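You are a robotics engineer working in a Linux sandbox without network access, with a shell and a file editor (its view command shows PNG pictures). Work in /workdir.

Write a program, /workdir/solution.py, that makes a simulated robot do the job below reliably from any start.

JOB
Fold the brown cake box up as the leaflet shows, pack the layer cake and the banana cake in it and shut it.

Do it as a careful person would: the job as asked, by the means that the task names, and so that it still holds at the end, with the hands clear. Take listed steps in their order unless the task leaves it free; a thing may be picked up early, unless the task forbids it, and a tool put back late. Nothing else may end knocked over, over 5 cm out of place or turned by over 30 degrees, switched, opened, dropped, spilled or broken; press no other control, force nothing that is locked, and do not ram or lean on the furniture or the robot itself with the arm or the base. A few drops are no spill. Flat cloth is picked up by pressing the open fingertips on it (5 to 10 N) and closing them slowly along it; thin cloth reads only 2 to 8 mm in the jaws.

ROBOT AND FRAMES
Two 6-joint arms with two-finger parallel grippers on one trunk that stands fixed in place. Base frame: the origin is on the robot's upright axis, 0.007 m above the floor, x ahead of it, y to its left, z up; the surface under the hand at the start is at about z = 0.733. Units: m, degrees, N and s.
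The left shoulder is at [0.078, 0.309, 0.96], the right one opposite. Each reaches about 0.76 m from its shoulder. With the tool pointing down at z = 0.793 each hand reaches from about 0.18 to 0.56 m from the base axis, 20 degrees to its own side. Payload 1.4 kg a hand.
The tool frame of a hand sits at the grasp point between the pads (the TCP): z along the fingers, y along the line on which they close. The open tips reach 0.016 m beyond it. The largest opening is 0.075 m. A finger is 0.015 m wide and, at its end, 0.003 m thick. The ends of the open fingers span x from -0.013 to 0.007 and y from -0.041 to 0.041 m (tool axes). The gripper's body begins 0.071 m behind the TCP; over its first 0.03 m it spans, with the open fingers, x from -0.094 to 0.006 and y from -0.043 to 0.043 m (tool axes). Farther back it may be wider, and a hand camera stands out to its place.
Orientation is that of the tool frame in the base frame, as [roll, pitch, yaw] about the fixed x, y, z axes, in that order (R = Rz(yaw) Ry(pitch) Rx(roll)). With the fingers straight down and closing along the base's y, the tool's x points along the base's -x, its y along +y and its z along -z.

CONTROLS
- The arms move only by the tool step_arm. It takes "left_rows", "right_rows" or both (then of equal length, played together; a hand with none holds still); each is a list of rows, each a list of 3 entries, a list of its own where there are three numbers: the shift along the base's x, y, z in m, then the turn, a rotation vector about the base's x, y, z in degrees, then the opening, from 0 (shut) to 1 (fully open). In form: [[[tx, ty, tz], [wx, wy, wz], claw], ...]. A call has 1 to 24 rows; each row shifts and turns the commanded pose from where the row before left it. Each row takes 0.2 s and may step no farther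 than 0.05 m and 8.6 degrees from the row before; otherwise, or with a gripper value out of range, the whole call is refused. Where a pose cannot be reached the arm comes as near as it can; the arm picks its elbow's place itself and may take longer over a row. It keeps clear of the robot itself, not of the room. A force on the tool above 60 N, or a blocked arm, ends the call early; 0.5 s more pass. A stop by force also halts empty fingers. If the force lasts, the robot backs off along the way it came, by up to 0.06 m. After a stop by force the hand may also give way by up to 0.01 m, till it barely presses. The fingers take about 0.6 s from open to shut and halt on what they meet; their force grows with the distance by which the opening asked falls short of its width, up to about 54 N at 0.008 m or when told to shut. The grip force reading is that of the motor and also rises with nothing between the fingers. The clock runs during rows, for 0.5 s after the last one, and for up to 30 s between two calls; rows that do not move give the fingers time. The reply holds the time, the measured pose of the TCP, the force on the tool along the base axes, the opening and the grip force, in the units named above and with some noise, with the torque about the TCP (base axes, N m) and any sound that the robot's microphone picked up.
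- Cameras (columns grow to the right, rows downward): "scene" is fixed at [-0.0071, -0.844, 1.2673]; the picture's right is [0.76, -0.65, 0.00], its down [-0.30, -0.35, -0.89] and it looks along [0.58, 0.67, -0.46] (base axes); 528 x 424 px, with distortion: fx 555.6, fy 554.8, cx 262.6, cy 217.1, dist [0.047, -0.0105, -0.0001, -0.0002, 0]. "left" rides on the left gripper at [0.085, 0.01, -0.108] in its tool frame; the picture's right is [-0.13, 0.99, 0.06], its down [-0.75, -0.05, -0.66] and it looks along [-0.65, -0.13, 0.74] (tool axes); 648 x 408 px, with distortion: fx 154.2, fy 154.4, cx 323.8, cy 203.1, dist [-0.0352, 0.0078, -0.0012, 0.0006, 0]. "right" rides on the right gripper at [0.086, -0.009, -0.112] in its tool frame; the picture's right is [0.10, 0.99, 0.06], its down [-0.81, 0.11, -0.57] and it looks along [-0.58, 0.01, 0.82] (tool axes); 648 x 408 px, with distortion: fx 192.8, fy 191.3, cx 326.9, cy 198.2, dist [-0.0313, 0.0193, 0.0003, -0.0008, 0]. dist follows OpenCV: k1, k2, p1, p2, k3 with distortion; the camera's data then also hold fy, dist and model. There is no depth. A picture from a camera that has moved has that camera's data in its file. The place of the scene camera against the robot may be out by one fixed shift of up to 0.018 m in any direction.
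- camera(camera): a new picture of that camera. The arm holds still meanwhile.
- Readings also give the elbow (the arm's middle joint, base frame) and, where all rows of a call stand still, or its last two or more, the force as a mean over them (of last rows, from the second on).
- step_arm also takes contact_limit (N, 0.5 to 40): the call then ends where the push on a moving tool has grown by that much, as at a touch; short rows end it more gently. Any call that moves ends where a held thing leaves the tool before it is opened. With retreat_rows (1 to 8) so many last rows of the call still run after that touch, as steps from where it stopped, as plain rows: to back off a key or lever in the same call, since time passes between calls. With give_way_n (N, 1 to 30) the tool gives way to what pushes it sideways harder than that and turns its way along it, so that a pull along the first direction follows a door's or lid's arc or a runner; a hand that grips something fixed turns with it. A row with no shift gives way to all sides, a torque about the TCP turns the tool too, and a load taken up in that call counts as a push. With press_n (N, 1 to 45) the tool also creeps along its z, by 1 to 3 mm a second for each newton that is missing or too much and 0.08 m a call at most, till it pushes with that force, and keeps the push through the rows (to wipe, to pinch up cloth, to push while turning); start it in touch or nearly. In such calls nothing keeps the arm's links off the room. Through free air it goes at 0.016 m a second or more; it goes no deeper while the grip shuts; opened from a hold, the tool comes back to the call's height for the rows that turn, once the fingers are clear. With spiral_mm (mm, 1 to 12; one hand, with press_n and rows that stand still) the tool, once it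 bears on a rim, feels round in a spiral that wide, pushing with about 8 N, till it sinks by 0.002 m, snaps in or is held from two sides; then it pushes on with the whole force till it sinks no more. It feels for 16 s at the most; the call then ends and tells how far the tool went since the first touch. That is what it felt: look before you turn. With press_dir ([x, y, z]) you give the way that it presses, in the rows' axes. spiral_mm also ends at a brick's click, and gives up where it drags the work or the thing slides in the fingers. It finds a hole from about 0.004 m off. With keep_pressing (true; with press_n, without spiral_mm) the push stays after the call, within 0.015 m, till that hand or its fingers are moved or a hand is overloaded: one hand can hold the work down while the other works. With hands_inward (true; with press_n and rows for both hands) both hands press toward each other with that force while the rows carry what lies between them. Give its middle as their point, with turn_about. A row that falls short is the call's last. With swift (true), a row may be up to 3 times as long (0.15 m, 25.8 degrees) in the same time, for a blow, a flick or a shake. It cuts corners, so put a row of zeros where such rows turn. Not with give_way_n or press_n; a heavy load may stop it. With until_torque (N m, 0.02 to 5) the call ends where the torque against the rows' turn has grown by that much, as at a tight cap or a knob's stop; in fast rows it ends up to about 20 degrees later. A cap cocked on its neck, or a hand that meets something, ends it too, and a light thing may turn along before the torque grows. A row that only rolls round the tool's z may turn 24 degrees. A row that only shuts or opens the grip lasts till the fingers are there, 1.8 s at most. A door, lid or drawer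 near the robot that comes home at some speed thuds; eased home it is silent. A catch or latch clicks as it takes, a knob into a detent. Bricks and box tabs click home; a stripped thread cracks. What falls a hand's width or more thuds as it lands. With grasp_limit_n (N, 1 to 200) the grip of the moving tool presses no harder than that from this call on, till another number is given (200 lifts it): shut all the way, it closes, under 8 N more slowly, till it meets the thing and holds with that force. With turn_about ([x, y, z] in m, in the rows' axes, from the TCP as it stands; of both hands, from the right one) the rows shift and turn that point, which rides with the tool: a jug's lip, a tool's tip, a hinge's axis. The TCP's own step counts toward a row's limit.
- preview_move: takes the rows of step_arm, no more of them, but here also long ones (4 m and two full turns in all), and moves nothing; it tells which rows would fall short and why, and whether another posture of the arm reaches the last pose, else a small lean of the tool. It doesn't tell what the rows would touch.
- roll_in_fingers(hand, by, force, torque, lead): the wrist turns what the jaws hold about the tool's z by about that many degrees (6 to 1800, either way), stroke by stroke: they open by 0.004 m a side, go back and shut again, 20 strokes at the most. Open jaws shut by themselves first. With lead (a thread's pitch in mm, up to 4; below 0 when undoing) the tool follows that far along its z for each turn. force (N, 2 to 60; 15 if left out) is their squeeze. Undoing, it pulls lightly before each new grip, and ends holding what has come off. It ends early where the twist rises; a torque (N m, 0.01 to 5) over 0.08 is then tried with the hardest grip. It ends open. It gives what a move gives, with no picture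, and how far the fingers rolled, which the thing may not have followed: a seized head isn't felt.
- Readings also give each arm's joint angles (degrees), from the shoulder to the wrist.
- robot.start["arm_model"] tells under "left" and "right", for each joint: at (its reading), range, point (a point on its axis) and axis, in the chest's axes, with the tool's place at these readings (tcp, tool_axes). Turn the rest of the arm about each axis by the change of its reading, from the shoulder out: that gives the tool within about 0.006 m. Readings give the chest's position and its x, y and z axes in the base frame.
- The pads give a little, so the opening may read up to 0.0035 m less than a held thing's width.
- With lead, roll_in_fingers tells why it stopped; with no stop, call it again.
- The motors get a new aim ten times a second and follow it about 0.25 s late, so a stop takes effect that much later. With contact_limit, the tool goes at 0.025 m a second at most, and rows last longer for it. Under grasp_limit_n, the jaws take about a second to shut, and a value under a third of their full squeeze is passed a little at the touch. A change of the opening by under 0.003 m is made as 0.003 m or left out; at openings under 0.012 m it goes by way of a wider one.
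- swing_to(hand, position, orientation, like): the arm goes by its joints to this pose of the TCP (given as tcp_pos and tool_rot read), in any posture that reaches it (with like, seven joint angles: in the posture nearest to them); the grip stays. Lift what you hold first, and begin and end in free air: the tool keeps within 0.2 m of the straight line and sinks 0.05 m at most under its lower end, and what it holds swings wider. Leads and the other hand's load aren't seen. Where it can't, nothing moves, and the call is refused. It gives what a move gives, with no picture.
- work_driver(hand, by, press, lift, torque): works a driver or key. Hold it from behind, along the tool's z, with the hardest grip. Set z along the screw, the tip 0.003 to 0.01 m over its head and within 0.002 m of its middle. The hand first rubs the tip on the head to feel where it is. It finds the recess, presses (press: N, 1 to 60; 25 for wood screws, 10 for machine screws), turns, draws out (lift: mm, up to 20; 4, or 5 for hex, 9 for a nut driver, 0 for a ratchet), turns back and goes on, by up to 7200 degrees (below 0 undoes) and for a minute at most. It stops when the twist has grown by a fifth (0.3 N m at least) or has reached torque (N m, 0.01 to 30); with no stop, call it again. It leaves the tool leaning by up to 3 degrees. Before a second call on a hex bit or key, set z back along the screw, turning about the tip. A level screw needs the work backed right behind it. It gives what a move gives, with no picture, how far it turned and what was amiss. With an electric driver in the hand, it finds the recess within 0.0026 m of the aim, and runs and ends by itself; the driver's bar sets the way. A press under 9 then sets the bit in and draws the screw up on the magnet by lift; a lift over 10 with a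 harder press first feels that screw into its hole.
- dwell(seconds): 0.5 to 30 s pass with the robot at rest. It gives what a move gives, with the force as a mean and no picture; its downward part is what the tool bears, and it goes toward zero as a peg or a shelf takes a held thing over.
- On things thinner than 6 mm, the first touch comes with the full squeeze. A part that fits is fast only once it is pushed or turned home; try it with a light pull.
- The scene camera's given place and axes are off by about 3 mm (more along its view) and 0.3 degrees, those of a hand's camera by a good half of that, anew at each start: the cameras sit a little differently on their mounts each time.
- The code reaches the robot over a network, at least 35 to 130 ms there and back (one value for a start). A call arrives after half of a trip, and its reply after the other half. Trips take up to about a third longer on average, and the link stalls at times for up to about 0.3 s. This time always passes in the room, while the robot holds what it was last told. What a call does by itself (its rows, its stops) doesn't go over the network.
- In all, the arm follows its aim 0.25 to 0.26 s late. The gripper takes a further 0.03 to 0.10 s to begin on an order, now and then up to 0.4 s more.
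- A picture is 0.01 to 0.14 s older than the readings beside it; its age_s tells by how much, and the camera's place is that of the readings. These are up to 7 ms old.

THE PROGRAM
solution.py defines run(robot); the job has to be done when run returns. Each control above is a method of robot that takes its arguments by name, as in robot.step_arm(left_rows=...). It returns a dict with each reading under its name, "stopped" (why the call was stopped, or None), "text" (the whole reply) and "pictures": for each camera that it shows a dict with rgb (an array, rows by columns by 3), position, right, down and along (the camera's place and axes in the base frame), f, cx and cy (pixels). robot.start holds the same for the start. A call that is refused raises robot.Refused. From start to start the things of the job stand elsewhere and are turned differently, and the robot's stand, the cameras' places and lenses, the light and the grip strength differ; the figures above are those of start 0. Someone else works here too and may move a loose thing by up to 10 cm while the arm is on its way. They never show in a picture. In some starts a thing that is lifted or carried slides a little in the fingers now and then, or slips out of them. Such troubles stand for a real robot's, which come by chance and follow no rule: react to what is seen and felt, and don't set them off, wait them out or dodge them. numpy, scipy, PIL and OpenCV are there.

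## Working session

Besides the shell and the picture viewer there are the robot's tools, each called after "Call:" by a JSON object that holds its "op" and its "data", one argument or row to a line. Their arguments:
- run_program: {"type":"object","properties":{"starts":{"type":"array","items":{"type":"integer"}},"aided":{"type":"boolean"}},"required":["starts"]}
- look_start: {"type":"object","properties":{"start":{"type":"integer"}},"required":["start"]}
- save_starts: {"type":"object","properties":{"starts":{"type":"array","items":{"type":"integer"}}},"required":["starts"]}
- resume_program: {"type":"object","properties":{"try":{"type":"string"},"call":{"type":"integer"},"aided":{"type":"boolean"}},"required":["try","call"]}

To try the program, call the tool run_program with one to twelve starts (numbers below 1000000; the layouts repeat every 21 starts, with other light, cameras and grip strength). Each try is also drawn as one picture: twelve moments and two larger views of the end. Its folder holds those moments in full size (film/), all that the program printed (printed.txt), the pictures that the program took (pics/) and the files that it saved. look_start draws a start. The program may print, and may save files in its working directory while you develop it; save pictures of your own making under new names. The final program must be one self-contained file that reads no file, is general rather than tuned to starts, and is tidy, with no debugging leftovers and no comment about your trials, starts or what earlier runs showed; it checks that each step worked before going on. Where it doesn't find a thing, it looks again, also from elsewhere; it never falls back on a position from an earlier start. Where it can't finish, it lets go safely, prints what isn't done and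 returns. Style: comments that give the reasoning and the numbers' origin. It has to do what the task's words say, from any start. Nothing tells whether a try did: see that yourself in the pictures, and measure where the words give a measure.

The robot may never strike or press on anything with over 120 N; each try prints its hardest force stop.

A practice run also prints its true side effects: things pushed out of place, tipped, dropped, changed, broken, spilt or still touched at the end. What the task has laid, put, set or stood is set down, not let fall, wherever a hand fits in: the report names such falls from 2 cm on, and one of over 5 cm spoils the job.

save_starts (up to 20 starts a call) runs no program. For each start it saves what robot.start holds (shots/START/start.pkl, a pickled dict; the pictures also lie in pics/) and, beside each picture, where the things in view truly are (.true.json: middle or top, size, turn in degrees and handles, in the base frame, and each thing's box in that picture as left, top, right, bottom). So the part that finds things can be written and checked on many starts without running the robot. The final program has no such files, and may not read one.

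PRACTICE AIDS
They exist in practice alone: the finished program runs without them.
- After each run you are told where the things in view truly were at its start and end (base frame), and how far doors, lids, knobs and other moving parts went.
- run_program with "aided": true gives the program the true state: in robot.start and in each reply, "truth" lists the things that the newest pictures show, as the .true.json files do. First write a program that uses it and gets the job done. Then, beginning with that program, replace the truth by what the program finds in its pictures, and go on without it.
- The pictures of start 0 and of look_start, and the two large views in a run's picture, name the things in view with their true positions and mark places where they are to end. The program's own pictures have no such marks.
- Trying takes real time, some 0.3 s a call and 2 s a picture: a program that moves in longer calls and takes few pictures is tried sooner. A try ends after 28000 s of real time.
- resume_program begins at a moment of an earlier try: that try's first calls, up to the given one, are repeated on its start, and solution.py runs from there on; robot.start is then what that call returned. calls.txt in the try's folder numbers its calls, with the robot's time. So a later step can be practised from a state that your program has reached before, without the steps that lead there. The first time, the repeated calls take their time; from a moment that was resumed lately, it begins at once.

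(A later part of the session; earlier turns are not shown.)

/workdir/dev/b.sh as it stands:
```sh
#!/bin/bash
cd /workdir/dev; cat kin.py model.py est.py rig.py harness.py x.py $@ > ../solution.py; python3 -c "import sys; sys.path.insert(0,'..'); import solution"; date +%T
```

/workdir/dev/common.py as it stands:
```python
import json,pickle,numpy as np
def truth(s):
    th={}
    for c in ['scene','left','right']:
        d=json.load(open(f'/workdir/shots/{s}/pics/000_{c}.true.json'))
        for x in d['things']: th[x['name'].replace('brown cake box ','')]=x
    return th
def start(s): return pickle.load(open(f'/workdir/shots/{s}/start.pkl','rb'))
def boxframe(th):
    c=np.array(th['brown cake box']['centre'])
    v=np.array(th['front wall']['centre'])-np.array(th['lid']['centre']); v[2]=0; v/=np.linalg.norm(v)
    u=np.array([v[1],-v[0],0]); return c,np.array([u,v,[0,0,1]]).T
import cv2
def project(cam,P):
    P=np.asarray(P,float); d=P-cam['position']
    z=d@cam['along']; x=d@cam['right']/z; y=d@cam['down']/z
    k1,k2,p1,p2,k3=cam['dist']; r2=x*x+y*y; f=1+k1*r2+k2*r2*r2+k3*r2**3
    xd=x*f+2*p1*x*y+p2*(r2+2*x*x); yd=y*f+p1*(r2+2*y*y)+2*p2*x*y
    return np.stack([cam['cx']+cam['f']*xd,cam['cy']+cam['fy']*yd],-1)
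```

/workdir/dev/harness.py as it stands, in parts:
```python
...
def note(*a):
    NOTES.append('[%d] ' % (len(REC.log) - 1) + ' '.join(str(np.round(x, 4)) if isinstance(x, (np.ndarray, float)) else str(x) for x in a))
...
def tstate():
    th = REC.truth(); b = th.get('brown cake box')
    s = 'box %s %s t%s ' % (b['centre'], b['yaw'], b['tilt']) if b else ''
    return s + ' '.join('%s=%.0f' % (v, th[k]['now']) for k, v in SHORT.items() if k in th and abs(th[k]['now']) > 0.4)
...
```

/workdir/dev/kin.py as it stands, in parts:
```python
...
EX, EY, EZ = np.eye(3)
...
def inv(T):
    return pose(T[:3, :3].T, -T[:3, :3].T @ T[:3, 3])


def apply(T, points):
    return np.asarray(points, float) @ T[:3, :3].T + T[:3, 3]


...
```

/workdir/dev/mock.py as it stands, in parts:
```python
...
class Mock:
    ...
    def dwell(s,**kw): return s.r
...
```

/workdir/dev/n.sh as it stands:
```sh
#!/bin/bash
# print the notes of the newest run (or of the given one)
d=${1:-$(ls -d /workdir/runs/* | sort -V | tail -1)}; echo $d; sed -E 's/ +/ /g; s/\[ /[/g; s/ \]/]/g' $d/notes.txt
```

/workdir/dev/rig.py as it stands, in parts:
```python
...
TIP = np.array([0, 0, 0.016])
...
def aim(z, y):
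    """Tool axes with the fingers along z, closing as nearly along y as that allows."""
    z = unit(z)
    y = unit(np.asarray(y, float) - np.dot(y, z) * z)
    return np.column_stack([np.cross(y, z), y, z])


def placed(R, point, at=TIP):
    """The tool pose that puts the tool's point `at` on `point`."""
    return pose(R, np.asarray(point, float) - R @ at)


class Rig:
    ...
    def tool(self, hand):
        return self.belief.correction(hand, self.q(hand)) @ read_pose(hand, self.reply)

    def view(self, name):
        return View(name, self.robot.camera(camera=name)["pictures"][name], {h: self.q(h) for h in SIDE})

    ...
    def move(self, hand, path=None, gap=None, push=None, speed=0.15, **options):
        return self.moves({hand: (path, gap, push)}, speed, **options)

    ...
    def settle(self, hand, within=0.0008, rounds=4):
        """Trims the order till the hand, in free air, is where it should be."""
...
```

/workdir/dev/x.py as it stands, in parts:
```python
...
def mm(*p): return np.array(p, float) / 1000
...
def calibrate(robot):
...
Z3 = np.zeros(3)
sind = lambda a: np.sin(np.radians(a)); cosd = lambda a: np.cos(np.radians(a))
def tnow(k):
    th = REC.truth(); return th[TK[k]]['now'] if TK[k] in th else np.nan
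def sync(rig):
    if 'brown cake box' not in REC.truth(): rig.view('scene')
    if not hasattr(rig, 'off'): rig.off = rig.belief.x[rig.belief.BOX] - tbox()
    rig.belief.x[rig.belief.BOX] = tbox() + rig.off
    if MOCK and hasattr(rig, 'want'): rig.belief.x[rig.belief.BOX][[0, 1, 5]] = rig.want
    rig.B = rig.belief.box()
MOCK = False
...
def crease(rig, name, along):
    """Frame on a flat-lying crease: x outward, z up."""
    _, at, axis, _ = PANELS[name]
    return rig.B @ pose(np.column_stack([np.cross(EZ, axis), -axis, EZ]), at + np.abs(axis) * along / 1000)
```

Call:
{"op": "run_program", "data": {
  "starts": [4],
  "aided": true
}}

```text
start 4: the program ran to its end; ended at 247 s after 162 calls; force stops 0; side effects: none; picture: runs/012_start4/film.png
truly, at the start (base frame, m): brown cake box middle [0.497, -0.177, 0.749], turned 174.0 degrees; layer cake middle [0.594, 0.111, 0.763], turned -118.0 degrees; brown cake box inside top [0.497, -0.178, 0.75], turned 174.0 degrees; banana cake middle [0.424, 0.081, 0.763], turned 56.0 degrees; brown cake box right side middle [0.38, -0.165, 0.749], turned to 0.0 degrees (shut 90.0, open 0.0); brown cake box right back ear middle [0.369, -0.272, 0.749], turned to 0.0 degrees (shut 90.0, open 0.0); brown cake box right front ear middle [0.39, -0.058, 0.749], turned to -0.0 degrees (shut 90.0, open 0.0); brown cake box back wall middle [0.487, -0.284, 0.749], turned to -0.0 degrees (shut 90.0, open 0.0); brown cake box right lid wing middle [0.369, -0.38, 0.749], turned to 0.0 degrees (shut 90.0, open 0.0); brown cake box front wall middle [0.508, -0.069, 0.749], turned to -0.0 degrees (shut 90.0, open 0.0); brown cake box wall top middle [0.511, -0.039, 0.749], turned to -0.0 degrees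 (shut 90.0, open 0.0); brown cake box lid middle [0.477, -0.387, 0.749], turned to 0.0 degrees (shut 90.0, open 0.0); brown cake box inner wall middle [0.514, -0.01, 0.749], turned to -0.0 degrees (shut 90.0, open 0.0); brown cake box left side middle [0.615, -0.188, 0.749], turned to 0.0 degrees (shut 90.0, open 0.0); brown cake box left back ear middle [0.604, -0.295, 0.749], turned to 0.0 degrees (shut 90.0, open 0.0); brown cake box left front ear middle [0.625, -0.081, 0.749], turned to -0.0 degrees (shut 90.0, open 0.0)
truly, at the end (base frame, m): brown cake box middle [0.455, -0.085, 0.749], turned 166.0 degrees; layer cake middle [0.607, 0.138, 0.763], turned -116.0 degrees; brown cake box inside top [0.455, -0.086, 0.75], turned 166.0 degrees; banana cake middle [0.399, 0.138, 0.763], turned 26.0 degrees; brown cake box lid flap middle [0.378, -0.383, 0.756], turned to 19.8 degrees (shut 90.0, open 0.0); brown cake box lid middle [0.402, -0.289, 0.749], turned to 0.0 degrees (shut 90.0, open 0.0); brown cake box left lid wing middle [0.506, -0.319, 0.751], turned to 5.7 degrees (shut 90.0, open 0.0); brown cake box right lid wing middle [0.298, -0.266, 0.752], turned to 9.5 degrees (shut 90.0, open 0.0); brown cake box back wall middle [0.428, -0.189, 0.749], turned to 0.0 degrees (shut 90.0, open 0.0); brown cake box left back ear middle [0.543, -0.218, 0.751], turned to 0.0 degrees (shut 90.0, open 0.0); brown cake box right back ear middle [0.315, -0.16, 0.754], turned to 0.0 degrees (shut 90.0, open 0.0); brown cake box right front ear middle [0.368, 0.049, 0.754], turned to -0.0 degrees (shut 90.0, open 0.0); brown cake box inner wall middle [0.497, 0.078, 0.749], turned to 0.0 degrees (shut 90.0, open 0.0); brown cake box wall top middle [0.489, 0.049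, 0.749], turned to 0.0 degrees (shut 90.0, open 0.0); brown cake box left side middle [0.569, -0.114, 0.751], turned to 3.9 degrees (shut 90.0, open 0.0); brown cake box right side middle [0.341, -0.055, 0.754], turned to 12.2 degrees (shut 90.0, open 0.0)
truly, parts that move: brown cake box right side turns from 90 (shut) to 0 (open) degrees: 0 at the start, 0 to 35 on the way, 12.2 at the end; brown cake box right back ear turns from 90 (shut) to 0 (open) degrees: 0 at the start, 0 to 0 on the way, 0 at the end; brown cake box right front ear turns from 90 (shut) to 0 (open) degrees: -0 at the start, -0 to -0 on the way, -0 at the end; brown cake box back wall turns from 90 (shut) to 0 (open) degrees: -0 at the start, -0.1 to 0.1 on the way, 0 at the end; brown cake box right lid wing turns from 90 (shut) to 0 (open) degrees: 0 at the start, 0 to 33.8 on the way, 9.5 at the end; brown cake box front wall turns from 90 (shut) to 0 (open) degrees: -0 at the start, -0 to 0.1 on the way, 0 at the end; brown cake box wall top turns from 90 (shut) to 0 (open) degrees: -0 at the start, -0 to 0.1 on the way, 0 at the end; brown cake box lid turns from 90 (shut) to 0 (open) degrees: 0 at the start, -0.1 to 0.1 on the way, 0 at the end
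```

```bash
cd /workdir/dev; ./n.sh
```

```text
/workdir/runs/012_start4
[27] 167/186 88/97 210/227 157/175 70/76 104/122 152/159 124/133 155/166 69/78 129/135 114/122
[27] box [499.9 -178.2 744.6 0. 0. -5.6] true [497. -177. 749. 0. 0. -5.7]
[40] drag [499.9 -178.2 -5.6] [486.9 -182.2 -5.5] [480.9 -182.2 -5.]
[70] near side shut:0(w69,9N) rock:12(w68,14N) rock:22(w67,9N) rock:35(w65,7N) free:13(w75,0N) fork:12(w24,0N) fork:12(w12,0N) fork:12(w3,0N) over0:12(w0,36N) rest:12(w50,0N) over15:12(w0,35N) rest:12(w50,0N) over25:12(w0,40N) rest:12(w50,0N) box [0.49, -0.183, 0.749] 175.0 t0 RS=12
[94] near wing rock:34(w54,4N) free:12(w75,0N) fork:9(w24,0N) fork:10(w11,0N) fork:10(w2,0N) over0:10(w0,37N) rest:10(w50,0N) over15:10(w0,40N) rest:10(w50,0N) over25:10(w0,39N) rest:10(w50,0N) box [0.508, -0.178, 0.749] 178.0 t0 RS=12 RW=10
[106] drag [510.9 -179.2 -2.3] [451.9 -171.2 -9.3] [431.9 -166.2 -10.5]
[118] far side rock:4(w55,0N) free:4(w75,0N) box [0.419, -0.162, 0.749] 168.0 t0 RS=12 LS=4
[133] far wing shut:0(w70,14N) rock:16(w69,9N) rock:6(w52,0N) rock:6(w26,0N) free:6(w75,0N) box [0.421, -0.163, 0.749] 169.0 t0 RS=12 LS=4 RW=10 LW=6
[160] flap shut:0(w74,12N) rock:15(w73,7N) rock:29(w71,14N) rock:15(w54,0N) free:15(w75,0N) fork:22(w24,2N) fork:35(w14,11N) fork:57(w6,40N) over0:18(w0,36N) rest:19(w50,0N) over20:20(w0,40N) rest:20(w50,0N) over40:20(w0,38N) rest:19(w50,0N) box [0.455, -0.085, 0.749] 166.0 t0 RS=12 LS=4 RW=10 LW=6 FL=20
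[162] box [0.455, -0.085, 0.749] 166.0 t0 RS=12 LS=4 RW=10 LW=6 FL=20
```

```bash
cd /workdir/dev; cat >> x.py <<'E'
def lift(rig, h, name, along, L, s, rock=26):
    sync(rig); C = crease(rig, name, along); out = []
    keys = [name] + (['inner'] if name == 'top' else [])
    def log(t): out.append('%s:%s(w%.0f,%.0fN)' % (t, '/'.join('%.0f' % tnow(k) for k in keys), rig.reply[h + '_grip_width'] * 1000, rig.reply[h + '_grip_force']))
    def T(th, o, z, at): return C @ placed(aim([sind(th), 0, -cosd(th)], [s, 0, 0]), mm(o, 0, z), at)
    outer = lambda g, up=0: mm(0, s * g / 2, 16 - up); inner = lambda g: mm(0, -s * g / 2, 16)
    G = min(75, L + 22)
    rig.move(h, T(-2.3, L + 3, 70, outer(G)), G / 1000); rig.move(h, T(-2.3, L + 3, 6, outer(G)), speed=0.08); rig.settle(h); rig.view(h)
    rig.contact[h] = inner(G - 25)
    rig.move(h, [T(-2.3, L + 3, 0, outer(G))] * 2, push=[Z3, -25 * EZ]); rig.contact[h] = inner(G - 7)
    rig.move(h, T(-2.3, L + 7 - G, 3, inner(G - 6)), 0, grasp_limit_n=12); log('shut')
    g = max(rig.reply[h + '_grip_width'] * 1000, L)
    rig.move(h, [T(th, L - g, 3, inner(g)) for th in np.linspace(0, rock, 6)[1:]]); log('rock')
    rig.gap[h] = max(rig.reply[h + '_grip_width'], 0.05)
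    rig.move(h, push=-3 * EZ, gap=rig.gap[h] + 0.001, grasp_limit_n=200); rig.contact[h] = TIP
    rig.move(h, T(0, L + 5, 6, outer(75)), 0.075, Z3); log('free')
    rig.move(h, T(0, L + 5, 70, outer(75))); note(name, *out); sync(rig)
E
cat > e6.py <<'E'
def main(robot):
    rig = calibrate(robot); sync(rig); V=-40
    W=lambda R,p,at=TIP: rig.B@placed(R,mm(*p),at)
    Rt=lambda t: aim([sind(t),0,-cosd(t)],[-1,0,0])
    lift(rig,'right','near side',-20,53.4,1,30)
    R=Rt(45); pt=np.array([0,-0.003,0.016])
    rig.move('right',W(R,(-165,V,12),pt),0); rig.move('right',W(R,(-152,V,5),pt),0); rig.settle('right')
    RL=aim([0.6,-1.0,-1],[1,0.3,0])
    rig.move('left',W(RL,(20,110,70)),0); rig.move('left',W(RL,(20,110,4)),speed=0.05); rig.move('left',push=-20*EZ)
    rig.view('scene'); out=[]
    p=lambda a:[-91.4-40*cosd(a)-2*sind(a),V,40*sind(a)-2*cosd(a)]
    for a,t in [(60,0),(60,20),(90,0),(90,0),(90,20),(120,0),(120,20),(150,0),(175,0),(175,20)]:
        rig.move('right',[W(R,p(b),pt) for b in range(10,a+1,5)])
        if t: rig.reply=robot.dwell(seconds=t)
        at=tnow('near side'); miss=(apply(inv(rig.B)@rig.tool('right'),pt)*1000-p(a)).round().astype(int); f=rig.reply['right_wrist_force']
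        rig.move('right',[W(R,p(b),pt) for b in range(a,9,-10)]+[W(R,(-152,V,5),pt)])
        note(a,t,'at %.0f rest %.1f'%(at,tnow('near side')),miss,f,tstate())
    robot.dwell(seconds=30); note(tstate())
E
./b.sh e6.py; python3 mock.py 4; tail -n 2 /tmp/notes.txt | cut -c1-200
```

```text
08:32:06
mock done 71
[69] 175 20 at 0 rest 0.0 [0 0 0] [0.0, 0.4, -0.7] box [0.497, -0.177, 0.749] 174.0 t0 
[70] box [0.497, -0.177, 0.749] 174.0 t0 
```

Call:
{"op": "run_program", "data": {
  "starts": [4],
  "aided": true
}}

```text
start 4: the program ran to its end; ended at 263 s after 77 calls; force stops 0; side effects: order box front is still touched; picture: runs/013_start4/film.png
truly, at the start (base frame, m): brown cake box middle [0.497, -0.177, 0.749], turned 174.0 degrees; layer cake middle [0.594, 0.111, 0.763], turned -118.0 degrees; brown cake box inside top [0.497, -0.178, 0.75], turned 174.0 degrees; banana cake middle [0.424, 0.081, 0.763], turned 56.0 degrees; brown cake box right side middle [0.38, -0.165, 0.749], turned to 0.0 degrees (shut 90.0, open 0.0); brown cake box right back ear middle [0.369, -0.272, 0.749], turned to 0.0 degrees (shut 90.0, open 0.0); brown cake box right front ear middle [0.39, -0.058, 0.749], turned to -0.0 degrees (shut 90.0, open 0.0); brown cake box back wall middle [0.487, -0.284, 0.749], turned to -0.0 degrees (shut 90.0, open 0.0); brown cake box right lid wing middle [0.369, -0.38, 0.749], turned to 0.0 degrees (shut 90.0, open 0.0); brown cake box front wall middle [0.508, -0.069, 0.749], turned to -0.0 degrees (shut 90.0, open 0.0); brown cake box wall top middle [0.511, -0.039, 0.749], turned to -0.0 degrees (shut 90.0, open 0.0); brown cake box lid middle [0.477, -0.387, 0.749], turned to 0.0 degrees (shut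 90.0, open 0.0); brown cake box inner wall middle [0.514, -0.01, 0.749], turned to -0.0 degrees (shut 90.0, open 0.0); brown cake box left side middle [0.615, -0.188, 0.749], turned to 0.0 degrees (shut 90.0, open 0.0); brown cake box left back ear middle [0.604, -0.295, 0.749], turned to 0.0 degrees (shut 90.0, open 0.0); brown cake box left front ear middle [0.625, -0.081, 0.749], turned to -0.0 degrees (shut 90.0, open 0.0)
truly, at the end (base frame, m): brown cake box middle [0.518, -0.186, 0.749], turned -180.0 degrees; layer cake middle [0.594, 0.111, 0.763], turned -118.0 degrees; brown cake box inside top [0.518, -0.187, 0.75], turned -180.0 degrees; banana cake middle [0.424, 0.081, 0.763], turned 56.0 degrees; brown cake box front wall middle [0.518, -0.077, 0.749], turned to -0.0 degrees (shut 90.0, open 0.0); brown cake box wall top middle [0.518, -0.047, 0.749], turned to 0.2 degrees (shut 90.0, open 0.0); brown cake box inner wall middle [0.518, -0.018, 0.749], turned to -0.0 degrees (shut 90.0, open 0.0); brown cake box right side middle [0.401, -0.186, 0.756], turned to 16.3 degrees (shut 90.0, open 0.0); brown cake box left front ear middle [0.636, -0.078, 0.749], turned to 1.2 degrees (shut 90.0, open 0.0); brown cake box right back ear middle [0.401, -0.293, 0.756], turned to 0.0 degrees (shut 90.0, open 0.0); brown cake box right front ear middle [0.401, -0.078, 0.756], turned to 0.3 degrees (shut 90.0, open 0.0); brown cake box left side middle [0.636, -0.186, 0.749], turned to 0.0 degrees (shut 90.0, open 0.0); brown cake box back wall middle [0.518, -0.294, 0.749], turned to -0.0 degrees (shut 90.0, open 0.0); brown cake box right lid wing middle [0.411, -0.4, 0.749], turned to 0.0 degrees (shut 90.0, open 0.0); brown cake box left back ear middle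 [0.636, -0.293, 0.749], turned to 0.0 degrees (shut 90.0, open 0.0); brown cake box lid middle [0.518, -0.397, 0.749], turned to 0.0 degrees (shut 90.0, open 0.0)
truly, parts that move: brown cake box right side turns from 90 (shut) to 0 (open) degrees: 0 at the start, 0 to 35.7 on the way, 16.3 at the end; brown cake box right back ear turns from 90 (shut) to 0 (open) degrees: 0 at the start, 0 to 0 on the way, 0 at the end; brown cake box right front ear turns from 90 (shut) to 0 (open) degrees: -0 at the start, -0 to 0.4 on the way, 0.3 at the end; brown cake box back wall turns from 90 (shut) to 0 (open) degrees: -0 at the start, -1.4 to -0 on the way, -0 at the end; brown cake box right lid wing turns from 90 (shut) to 0 (open) degrees: 0 at the start, 0 to 0 on the way, 0 at the end; brown cake box front wall turns from 90 (shut) to 0 (open) degrees: -0 at the start, -0 to 1.5 on the way, -0 at the end; brown cake box wall top turns from 90 (shut) to 0 (open) degrees: -0 at the start, -0 to 0.2 on the way, 0.2 at the end; brown cake box lid turns from 90 (shut) to 0 (open) degrees: 0 at the start, -0.4 to 0.1 on the way, 0 at the end
```

```bash
cd /workdir/dev; ./n.sh
```

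```text
/workdir/runs/013_start4
[27] 167/183 85/95 196/221 150/177 69/75 102/120 150/159 128/135 157/167 62/71 129/135 121/131
[27] box [500.1 -178.3 744.3 0. 0. -5.6] true [497. -177. 749. 0. 0. -5.7]
[40] near side shut:0(w69,11N) rock:36(w56,6N) free:16(w75,0N)
[51] 60 0 at 28 rest 16.9 [-15 -8 -14] [-1.9, 1.8, -6.6] box [0.505, -0.18, 0.749] 175.0 t0 RS=17 LFE=1
[54] 60 20 at 27 rest 16.9 [-13 -6 -14] [-2.9, -0.4, -1.8] box [0.508, -0.182, 0.749] 176.0 t0 RS=17 LFE=1
[56] 90 0 at 28 rest 16.3 [-21 -15 -17] [-6.8, -1.7, 0.2] box [0.518, -0.186, 0.749] -180.0 t0 RS=16 LFE=1
[58] 90 0 at 16 rest 16.3 [-1 -2 -1] [-0.6, -0.4, -1.8] box [0.518, -0.186, 0.749] -180.0 t0 RS=16 LFE=1
[61] 90 20 at 16 rest 16.3 [0 -2 0] [-0.8, 0.8, -0.4] box [0.518, -0.186, 0.749] -180.0 t0 RS=16 LFE=1
[63] 120 0 at 16 rest 16.3 [-1 -2 0] [-1.5, 0.2, 1.5] box [0.518, -0.186, 0.749] -180.0 t0 RS=16 LFE=1
[66] 120 20 at 16 rest 16.3 [-1 -3 0] [-1.6, 0.1, 0.8] box [0.518, -0.186, 0.749] -180.0 t0 RS=16 LFE=1
[69] 150 0 at 16 rest 16.3 [-1 -3 -1] [-2.9, -1.5, 3.1] box [0.518, -0.186, 0.749] -180.0 t0 RS=16 LFE=1
[72] 175 0 at 16 rest 16.3 [-1 -4 0] [-1.3, 0.2, 2.1] box [0.518, -0.186, 0.749] -180.0 t0 RS=16 LFE=1
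[76] 175 20 at 16 rest 16.3 [-1 -4 0] [-1.0, -0.9, 2.3] box [0.518, -0.186, 0.749] -180.0 t0 RS=16 LFE=1
[77] box [0.518, -0.186, 0.749] -180.0 t0 RS=16 LFE=1
```

```bash
cd /workdir/dev; ls ../runs/013*/film; python3 pic.py . f03 f04
```

```text
00_0s.png
01_13s.png
02_31s.png
03_43s.png
04_61s.png
05_67s.png
06_102s.png
07_115s.png
08_152s.png
09_183s.png
10_228s.png
11_263s.png
```

View /tmp/a.png

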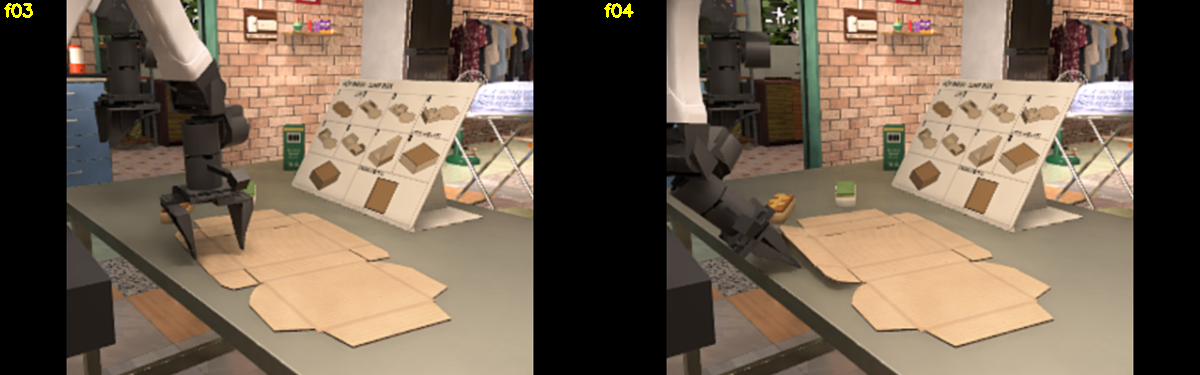

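```bash
cd /workdir/dev; cat > e6.py <<'E'
def main(robot):
    rig = calibrate(robot); sync(rig); V=-20
    W=lambda R,p,at=TIP: rig.B@placed(R,mm(*p),at)
    Rt=lambda t: aim([sind(t),0,-cosd(t)],[-1,0,0])
    lift(rig,'right','near side',-20,53.4,1,30)
    R=Rt(58); pt=np.array([0,-0.005,0.006])
    RL=aim([0.6,-1.0,-1],[1,0.3,0])
    rig.move('right',W(R,(-170,V,16),pt),0)
    rig.move('left',W(RL,(20,75,70)),0); rig.move('left',W(RL,(20,75,4)),speed=0.05); rig.move('left',push=-25*EZ)
    rig.view('scene'); out=[]
    p=lambda a:[-91.4-(53-a/12)*cosd(a)-2*sind(a),V,(53-a/12)*sind(a)-2*cosd(a)+2]
    for a,t in [(60,0),(60,20),(90,0),(90,0),(90,20),(120,0),(120,20),(150,0),(175,0),(175,20)]:
        sync(rig)
        rig.move('right',[W(R,p(b),pt) for b in range(15,a+1,5)])
        if t: rig.reply=robot.dwell(seconds=t)
        at=tnow('near side'); miss=(apply(inv(rig.B)@rig.tool('right'),pt)*1000-p(a)).round().astype(int); f=rig.reply['right_wrist_force']
        rig.move('right',[W(R,p(b),pt) for b in range(a,14,-10)]+[W(R,(-165,V,16),pt)])
        note(a,t,'at %.0f rest %.1f'%(at,tnow('near side')),miss,f,tstate())
    robot.dwell(seconds=30); note(tstate())
E
./b.sh e6.py; python3 mock.py 4; tail -n 1 /tmp/notes.txt | cut -c1-200
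```

```text
08:37:32
mock done 70
[69] box [0.497, -0.177, 0.749] 174.0 t0 
```

Call:
{"op": "run_program", "data": {
  "starts": [4],
  "aided": true
}}

```text
start 4: the program ran to its end; ended at 53 s after 38 calls; force stops 0; side effects: none; picture: runs/014_start4/film.png
truly, at the start (base frame, m): brown cake box middle [0.497, -0.177, 0.749], turned 174.0 degrees; layer cake middle [0.594, 0.111, 0.763], turned -118.0 degrees; brown cake box inside top [0.497, -0.178, 0.75], turned 174.0 degrees; banana cake middle [0.424, 0.081, 0.763], turned 56.0 degrees; brown cake box right side middle [0.38, -0.165, 0.749], turned to 0.0 degrees (shut 90.0, open 0.0); brown cake box right back ear middle [0.369, -0.272, 0.749], turned to 0.0 degrees (shut 90.0, open 0.0); brown cake box right front ear middle [0.39, -0.058, 0.749], turned to -0.0 degrees (shut 90.0, open 0.0); brown cake box back wall middle [0.487, -0.284, 0.749], turned to -0.0 degrees (shut 90.0, open 0.0); brown cake box right lid wing middle [0.369, -0.38, 0.749], turned to 0.0 degrees (shut 90.0, open 0.0); brown cake box front wall middle [0.508, -0.069, 0.749], turned to -0.0 degrees (shut 90.0, open 0.0); brown cake box wall top middle [0.511, -0.039, 0.749], turned to -0.0 degrees (shut 90.0, open 0.0); brown cake box lid middle [0.477, -0.387, 0.749], turned to 0.0 degrees (shut 90.0, open 0.0); brown cake box inner wall middle [0.514, -0.01, 0.749], turned to -0.0 degrees (shut 90.0, open 0.0); brown cake box left side middle [0.615, -0.188, 0.749], turned to 0.0 degrees (shut 90.0, open 0.0); brown cake box left back ear middle [0.604, -0.295, 0.749], turned to 0.0 degrees (shut 90.0, open 0.0); brown cake box left front ear middle [0.625, -0.081, 0.749], turned to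 -0.0 degrees (shut 90.0, open 0.0)
truly, at the end (base frame, m): brown cake box middle [0.5, -0.179, 0.749], turned 174.0 degrees; layer cake middle [0.594, 0.111, 0.763], turned -118.0 degrees; brown cake box inside top [0.5, -0.181, 0.75], turned 174.0 degrees; banana cake middle [0.424, 0.081, 0.763], turned 56.0 degrees; brown cake box right side middle [0.384, -0.167, 0.756], turned to 15.3 degrees (shut 90.0, open 0.0); brown cake box right back ear middle [0.373, -0.274, 0.756], turned to 0.0 degrees (shut 90.0, open 0.0); brown cake box right front ear middle [0.395, -0.06, 0.756], turned to 0.0 degrees (shut 90.0, open 0.0); brown cake box back wall middle [0.49, -0.287, 0.749], turned to -0.0 degrees (shut 90.0, open 0.0); brown cake box right lid wing middle [0.372, -0.382, 0.749], turned to 0.0 degrees (shut 90.0, open 0.0); brown cake box front wall middle [0.511, -0.071, 0.749], turned to 0.0 degrees (shut 90.0, open 0.0); brown cake box wall top middle [0.514, -0.041, 0.749], turned to -0.0 degrees (shut 90.0, open 0.0); brown cake box inner wall middle [0.517, -0.012, 0.749], turned to -0.0 degrees (shut 90.0, open 0.0); brown cake box lid middle [0.479, -0.389, 0.749], turned to 0.0 degrees (shut 90.0, open 0.0); brown cake box left side middle [0.618, -0.191, 0.749], turned to 0.0 degrees (shut 90.0, open 0.0); brown cake box left back ear middle [0.607, -0.298, 0.749], turned to 0.0 degrees (shut 90.0, open 0.0); brown cake box left front ear middle [0.629, -0.084, 0.749], turned to 0.0 degrees (shut 90.0, open 0.0)
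truly, parts that move: brown cake box right side turns from 90 (shut) to 0 (open) degrees: 0 at the start, 0 to 39.9 on the way, 15.3 at the end; brown cake box right back ear turns from 90 (shut) to 0 (open) degrees: 0 at the start, 0 to 0 on the way, 0 at the end; brown cake box right front ear turns from 90 (shut) to 0 (open) degrees: -0 at the start, -0 to -0 on the way, 0 at the end; brown cake box back wall turns from 90 (shut) to 0 (open) degrees: -0 at the start, -0 to -0 on the way, -0 at the end; brown cake box right lid wing turns from 90 (shut) to 0 (open) degrees: 0 at the start, 0 to 0 on the way, 0 at the end; brown cake box front wall turns from 90 (shut) to 0 (open) degrees: -0 at the start, -0 to -0 on the way, 0 at the end; brown cake box wall top turns from 90 (shut) to 0 (open) degrees: -0 at the start, -0 to -0 on the way, -0 at the end; brown cake box lid turns from 90 (shut) to 0 (open) degrees: 0 at the start, 0 to 0 on the way, 0 at the end
[38] EXC RuntimeError('anomaly') moves:411 < move:380 < main:557
```

```bash
cd /workdir/dev; ./n.sh
```

```text
/workdir/runs/014_start4
[27] 158/183 94/101 210/231 164/180 68/73 105/122 150/159 128/136 159/167 77/85 128/134 122/130
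[27] box [499.9 -178.9 744.6 0. 0. -5.6] true [497. -177. 749. 0. 0. -5.7]
[37] near side shut:0(w69,10N) rock:40(w61,7N) free:15(w74,0N)
[38] !! None ["right hand out of reach, approached as far as the arm can: row 8 (row 8: the arm would meet the robot's body; short by 0.005 m and 3.0 degrees)"]
[38] EXC RuntimeError('anomaly') moves:411 < move:380 < main:557
```

```bash
cd /workdir/dev; sed -i 's/R=Rt(58)/R=Rt(48)/; s/(-170,V,16)/(-163,V,16)/; s/(-165,V,16)/(-160,V,16)/' e6.py; ./b.sh e6.py
```

```text
08:38:56
```

Call:
{"op": "run_program", "data": {
  "starts": [4],
  "aided": true
}}

```text
start 4: the program ran to its end; ended at 179 s after 62 calls; force stops 0; side effects: steel table match box was pushed out of place; order box is still touched; order box front is still touched; picture: runs/015_start4/film.png
truly, at the start (base frame, m): brown cake box middle [0.497, -0.177, 0.749], turned 174.0 degrees; layer cake middle [0.594, 0.111, 0.763], turned -118.0 degrees; brown cake box inside top [0.497, -0.178, 0.75], turned 174.0 degrees; banana cake middle [0.424, 0.081, 0.763], turned 56.0 degrees; brown cake box right side middle [0.38, -0.165, 0.749], turned to 0.0 degrees (shut 90.0, open 0.0); brown cake box right back ear middle [0.369, -0.272, 0.749], turned to 0.0 degrees (shut 90.0, open 0.0); brown cake box right front ear middle [0.39, -0.058, 0.749], turned to -0.0 degrees (shut 90.0, open 0.0); brown cake box back wall middle [0.487, -0.284, 0.749], turned to -0.0 degrees (shut 90.0, open 0.0); brown cake box right lid wing middle [0.369, -0.38, 0.749], turned to 0.0 degrees (shut 90.0, open 0.0); brown cake box front wall middle [0.508, -0.069, 0.749], turned to -0.0 degrees (shut 90.0, open 0.0); brown cake box wall top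 middle [0.511, -0.039, 0.749], turned to -0.0 degrees (shut 90.0, open 0.0); brown cake box lid middle [0.477, -0.387, 0.749], turned to 0.0 degrees (shut 90.0, open 0.0); brown cake box inner wall middle [0.514, -0.01, 0.749], turned to -0.0 degrees (shut 90.0, open 0.0); brown cake box left side middle [0.615, -0.188, 0.749], turned to 0.0 degrees (shut 90.0, open 0.0); brown cake box left back ear middle [0.604, -0.295, 0.749], turned to 0.0 degrees (shut 90.0, open 0.0); brown cake box left front ear middle [0.625, -0.081, 0.749], turned to -0.0 degrees (shut 90.0, open 0.0)
truly, at the end (base frame, m): brown cake box middle [0.619, -0.134, 0.749], turned -137.0 degrees; layer cake middle [0.594, 0.112, 0.763], turned -118.0 degrees; brown cake box inside top [0.62, -0.135, 0.75], turned -137.0 degrees; banana cake middle [0.424, 0.081, 0.763], turned 56.0 degrees; brown cake box front wall middle [0.546, -0.054, 0.749], turned to 0.0 degrees (shut 90.0, open 0.0); brown cake box wall top middle [0.526, -0.032, 0.749], turned to 0.0 degrees (shut 90.0, open 0.0); brown cake box inner wall middle [0.506, -0.01, 0.749], turned to -0.0 degrees (shut 90.0, open 0.0); brown cake box right side middle [0.533, -0.213, 0.757], turned to 16.7 degrees (shut 90.0, open 0.0); brown cake box right front ear middle [0.46, -0.134, 0.757], turned to 0.2 degrees (shut 90.0, open 0.0); brown cake box left front ear middle [0.633, 0.025, 0.749], turned to 1.0 degrees (shut 90.0, open 0.0); brown cake box left side middle [0.706, -0.054, 0.749], turned to 0.0 degrees (shut 90.0, open 0.0); brown cake box right back ear middle [0.606, -0.292, 0.757], turned to 0.0 degrees (shut 90.0, open 0.0); brown cake box back wall middle [0.692, -0.213, 0.749], turned to -0.1 degrees (shut 90.0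, open 0.0); brown cake box left back ear middle [0.779, -0.133, 0.749], turned to 0.2 degrees (shut 90.0, open 0.0); brown cake box right lid wing middle [0.685, -0.364, 0.749], turned to 0.0 degrees (shut 90.0, open 0.0); brown cake box lid middle [0.762, -0.289, 0.749], turned to 0.1 degrees (shut 90.0, open 0.0)
truly, parts that move: brown cake box right side turns from 90 (shut) to 0 (open) degrees: 0 at the start, 0 to 34.9 on the way, 16.7 at the end; brown cake box right back ear turns from 90 (shut) to 0 (open) degrees: 0 at the start, 0 to 0 on the way, 0 at the end; brown cake box right front ear turns from 90 (shut) to 0 (open) degrees: -0 at the start, -0 to 0.2 on the way, 0.2 at the end; brown cake box back wall turns from 90 (shut) to 0 (open) degrees: -0 at the start, -0.9 to -0 on the way, -0.1 at the end; brown cake box right lid wing turns from 90 (shut) to 0 (open) degrees: 0 at the start, 0 to 0 on the way, 0 at the end; brown cake box front wall turns from 90 (shut) to 0 (open) degrees: -0 at the start, -0 to 0.5 on the way, 0 at the end; brown cake box wall top turns from 90 (shut) to 0 (open) degrees: -0 at the start, -0 to -0 on the way, 0 at the end; brown cake box lid turns from 90 (shut) to 0 (open) degrees: 0 at the start, 0 to 0.2 on the way, 0.1 at the end
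[62] EXC RuntimeError('MARGIN right [  -1.   42.  128.  -28.  -33. -122.]') order:374 < moves:399 < move:380 < main:563
```

```bash
cd /workdir/dev; ./n.sh
```

```text
/workdir/runs/015_start4
[27] 163/183 83/95 205/227 153/178 67/72 109/122 150/160 128/136 156/167 75/83 128/135 117/125
[27] box [499.9 -178.2 744.9 0. 0. -5.6] true [497. -177. 749. 0. 0. -5.7]
[37] near side shut:0(w70,14N) rock:35(w53,6N) free:16(w75,0N)
[44] 60 0 at 28 rest 17.3 [-16 -8 -16] [-3.0, -0.3, -1.8] box [0.512, -0.182, 0.749] 175.0 t0 RS=17 LFE=1
[47] 60 20 at 27 rest 17.3 [-16 -8 -16] [-2.8, 0.3, -3.4] box [0.516, -0.183, 0.749] 177.0 t0 RS=17 LFE=1
[49] 90 0 at 30 rest 16.9 [-25 -16 -19] [-7.8, -1.8, 1.2] box [0.531, -0.184, 0.749] -178.0 t0 RS=17 LFE=1
[51] 90 0 at 24 rest 16.9 [-29 -15 -24] [-7.5, -1.1, 1.9] box [0.545, -0.183, 0.749] -172.0 t0 RS=17 LFE=1
[54] 90 20 at 23 rest 16.9 [-33 -10 -26] [-5.5, -2.4, 1.2] box [0.557, -0.179, 0.749] -167.0 t0 RS=17 LFE=1
[56] 120 0 at 18 rest 16.7 [-41 -13 -29] [-15.4, -5.7, 9.4] box [0.578, -0.167, 0.749] -158.0 t0 RS=17 LFE=1
[59] 120 20 at 17 rest 16.9 [-47 -11 -29] [-13.8, -6.8, 10.1] box [0.593, -0.157, 0.749] -150.0 t0 RS=17 LFE=1
[62] 150 0 at 17 rest 16.7 [-43 -20 -13] [-19.7, -8.6, 17.2] box [0.619, -0.134, 0.749] -137.0 t0 RS=17 LFE=1
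[62] EXC RuntimeError('MARGIN right [-1. 42. 128. -28. -33. -122.]') order:374 < moves:399 < move:380 < main:563
```

```bash
cd /workdir/dev; cat > e6.py <<'E'
def main(robot):
    rig = calibrate(robot); sync(rig); V=-20; h='right'
    W=lambda R,p,at=TIP: rig.B@placed(R,mm(*p),at)
    Rt=lambda t: aim([sind(t),0,-cosd(t)],[-1,0,0])
    lift(rig,'right','near side',-20,53.4,1,30)
    R=Rt(48); pt=np.array([0,-0.005,0.008])
    RL=aim([0.6,-1.0,-1],[1,0.3,0])
    rig.move('right',W(R,(-163,V,12),pt),0); rig.settle(h)
    rig.move('left',W(RL,(30,50,70)),0); rig.move('left',W(RL,(30,50,4)),speed=0.05); rig.move('left',push=-25*EZ)
    rig.view('scene'); rig.contact[h]=pt
    p=lambda a:np.array([-91.4-51.5*cosd(a)-1.5*sind(a),V,51.5*sind(a)-1.5*cosd(a)+1.5]); n=lambda a: np.array([sind(a),0,cosd(a)])
    for a,t in [(60,0),(60,20),(90,0),(90,20),(120,0),(120,20),(150,0),(170,0)]:
        sync(rig); a0=tnow('near side') if not MOCK else 16; F=0; out=[]
        rig.move(h,[W(R,p(a0)+[-8,0,-2],pt),W(R,p(a0),pt)],push=Z3); F=2
        for b in [*np.arange(a0+10,a,12),a,a]:
            rig.move(h,W(R,p(b),pt),push=rig.B[:3,:3]@n(b)*F); at=tnow('near side') if not MOCK else b
            out.append('%.0f:%.0f/%.1f'%(b,at,F)); F=np.clip(F+0.1*(b-at),0,14); sync(rig)
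        if t: rig.reply=robot.dwell(seconds=t); out.append('dwell %.0f'%tnow('near side'))
        back=np.linspace(a,a0,8)
        rig.move(h,[W(R,p(b),pt) for b in back],push=[rig.B[:3,:3]@n(b)*F*max(0,1-i/4) for i,b in enumerate(back)],speed=0.05)
        rig.move(h,W(R,p(a0)+[-12,0,-3],pt))
        note(*out,'rest %.1f'%tnow('near side'),tstate())
    robot.dwell(seconds=30); note(tstate())
E
./b.sh e6.py; python3 mock.py 4; tail -n 1 /tmp/notes.txt | cut -c1-200
```

```text
08:43:40
mock done 143
[142] box [0.497, -0.177, 0.749] 174.0 t0 
```

Call:
{"op": "run_program", "data": {
  "starts": [4],
  "aided": true
}}

```text
start 4: the program ran to its end; ended at 238 s after 127 calls; force stops 0; side effects: order box is still touched; picture: runs/016_start4/film.png
truly, at the start (base frame, m): brown cake box middle [0.497, -0.177, 0.749], turned 174.0 degrees; layer cake middle [0.594, 0.111, 0.763], turned -118.0 degrees; brown cake box inside top [0.497, -0.178, 0.75], turned 174.0 degrees; banana cake middle [0.424, 0.081, 0.763], turned 56.0 degrees; brown cake box right side middle [0.38, -0.165, 0.749], turned to 0.0 degrees (shut 90.0, open 0.0); brown cake box right back ear middle [0.369, -0.272, 0.749], turned to 0.0 degrees (shut 90.0, open 0.0); brown cake box right front ear middle [0.39, -0.058, 0.749], turned to -0.0 degrees (shut 90.0, open 0.0); brown cake box back wall middle [0.487, -0.284, 0.749], turned to -0.0 degrees (shut 90.0, open 0.0); brown cake box right lid wing middle [0.369, -0.38, 0.749], turned to 0.0 degrees (shut 90.0, open 0.0); brown cake box front wall middle [0.508, -0.069, 0.749], turned to -0.0 degrees (shut 90.0, open 0.0); brown cake box wall top middle [0.511, -0.039, 0.749], turned to -0.0 degrees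 (shut 90.0, open 0.0); brown cake box lid middle [0.477, -0.387, 0.749], turned to 0.0 degrees (shut 90.0, open 0.0); brown cake box inner wall middle [0.514, -0.01, 0.749], turned to -0.0 degrees (shut 90.0, open 0.0); brown cake box left side middle [0.615, -0.188, 0.749], turned to 0.0 degrees (shut 90.0, open 0.0); brown cake box left back ear middle [0.604, -0.295, 0.749], turned to 0.0 degrees (shut 90.0, open 0.0); brown cake box left front ear middle [0.625, -0.081, 0.749], turned to -0.0 degrees (shut 90.0, open 0.0)
truly, at the end (base frame, m): brown cake box middle [0.568, -0.173, 0.749], turned -165.0 degrees; layer cake middle [0.594, 0.111, 0.763], turned -118.0 degrees; brown cake box inside top [0.569, -0.175, 0.75], turned -165.0 degrees; banana cake middle [0.424, 0.081, 0.763], turned 56.0 degrees; brown cake box right side middle [0.48, -0.197, 0.775], turned to 90.0 degrees (shut 90.0, open 0.0); brown cake box front wall middle [0.541, -0.069, 0.749], turned to 0.2 degrees (shut 90.0, open 0.0); brown cake box wall top middle [0.533, -0.04, 0.749], turned to 0.0 degrees (shut 90.0, open 0.0); brown cake box right back ear middle [0.49, -0.3, 0.775], turned to -35.7 degrees (shut 90.0, open 0.0); brown cake box right front ear middle [0.437, -0.103, 0.775], turned to -35.7 degrees (shut 90.0, open 0.0); brown cake box inner wall middle [0.526, -0.011, 0.749], turned to -0.0 degrees (shut 90.0, open 0.0); brown cake box left front ear middle [0.655, -0.039, 0.749], turned to 0.1 degrees (shut 90.0, open 0.0); brown cake box left side middle [0.683, -0.143, 0.749], turned to 0.1 degrees (shut 90.0, open 0.0); brown cake box back wall middle [0.596, -0.278, 0.749], turned to 0.0 degrees (shut 90.0, open 0.0); brown cake box right lid wing middle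 [0.52, -0.408, 0.749], turned to 0.0 degrees (shut 90.0, open 0.0); brown cake box left back ear middle [0.71, -0.247, 0.749], turned to 0.2 degrees (shut 90.0, open 0.0); brown cake box lid middle [0.623, -0.378, 0.749], turned to -0.0 degrees (shut 90.0, open 0.0)
truly, parts that move: brown cake box right side turns from 90 (shut) to 0 (open) degrees: 0 at the start, 0 to 159.6 on the way, 90 at the end; brown cake box right back ear turns from 90 (shut) to 0 (open) degrees: 0 at the start, -72.4 to 0 on the way, -35.7 at the end; brown cake box right front ear turns from 90 (shut) to 0 (open) degrees: -0 at the start, -72.4 to -0 on the way, -35.7 at the end; brown cake box back wall turns from 90 (shut) to 0 (open) degrees: -0 at the start, -0 to -0 on the way, 0 at the end; brown cake box right lid wing turns from 90 (shut) to 0 (open) degrees: 0 at the start, 0 to 0 on the way, 0 at the end; brown cake box front wall turns from 90 (shut) to 0 (open) degrees: -0 at the start, -0 to 0.2 on the way, 0.2 at the end; brown cake box wall top turns from 90 (shut) to 0 (open) degrees: -0 at the start, -0 to -0 on the way, 0 at the end; brown cake box lid turns from 90 (shut) to 0 (open) degrees: 0 at the start, -0.1 to 0 on the way, -0 at the end
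```

```bash
cd /workdir/dev; ./n.sh
```

```text
/workdir/runs/016_start4
[27] 158/183 84/95 208/230 156/179 71/75 110/122 153/160 127/136 160/168 74/85 128/135 116/126
[27] box [499.9 -178.2 744.7 0. 0. -5.6] true [497. -177. 749. 0. 0. -5.7]
[39] near side shut:0(w68,15N) rock:15(w23,0N) free:15(w74,0N)
[56] 25:24/2.0 37:31/2.1 49:39/2.6 60:50/3.6 60:56/4.6 rest 26.3 box [0.502, -0.178, 0.749] 175.0 t0 RS=26
[64] 36:38/2.0 48:44/1.8 60:52/2.3 60:54/3.1 dwell 54 rest 27.5 box [0.502, -0.178, 0.749] 175.0 t0 RS=28
[74] 38:39/2.0 50:45/1.9 62:53/2.3 74:60/3.2 86:76/4.6 90:97/5.6 90:102/4.9 rest 51.0 box [0.505, -0.18, 0.749] 177.0 t0 RS=51
[83] 61:64/2.0 73:73/1.7 85:84/1.7 90:87/1.8 90:89/2.1 dwell 88 rest 51.0 box [0.506, -0.18, 0.749] 177.0 t0 RS=51
[93] 61:63/2.0 73:74/1.8 85:85/1.7 97:97/1.7 109:110/1.7 120:123/1.6 120:124/1.3 rest 65.1 box [0.506, -0.18, 0.749] 177.0 t0 RS=65
[103] 75:80/2.0 87:89/1.6 99:102/1.3 111:114/1.1 120:124/0.8 120:124/0.4 dwell 124 rest 73.2 box [0.506, -0.18, 0.749] 177.0 t0 RS=73
[114] 83:89/2.0 95:99/1.4 107:110/1.0 119:123/0.8 131:136/0.4 143:141/0.0 150:143/0.3 150:145/0.9 rest 82.0 box [0.525, -0.182, 0.749] -178.0 t0 RS=82 RFE=-7 RBE=-7
[126] 92:97/2.0 104:108/1.5 116:120/1.1 128:133/0.7 140:141/0.2 152:145/0.1 164:148/0.7 170:152/2.3 170:160/4.2 rest 90.0 box [0.568, -0.173, 0.749] -165.0 t0 RS=90 RFE=-36 RBE=-36
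[127] box [0.568, -0.173, 0.749] -165.0 t0 RS=90 RFE=-36 RBE=-36
```

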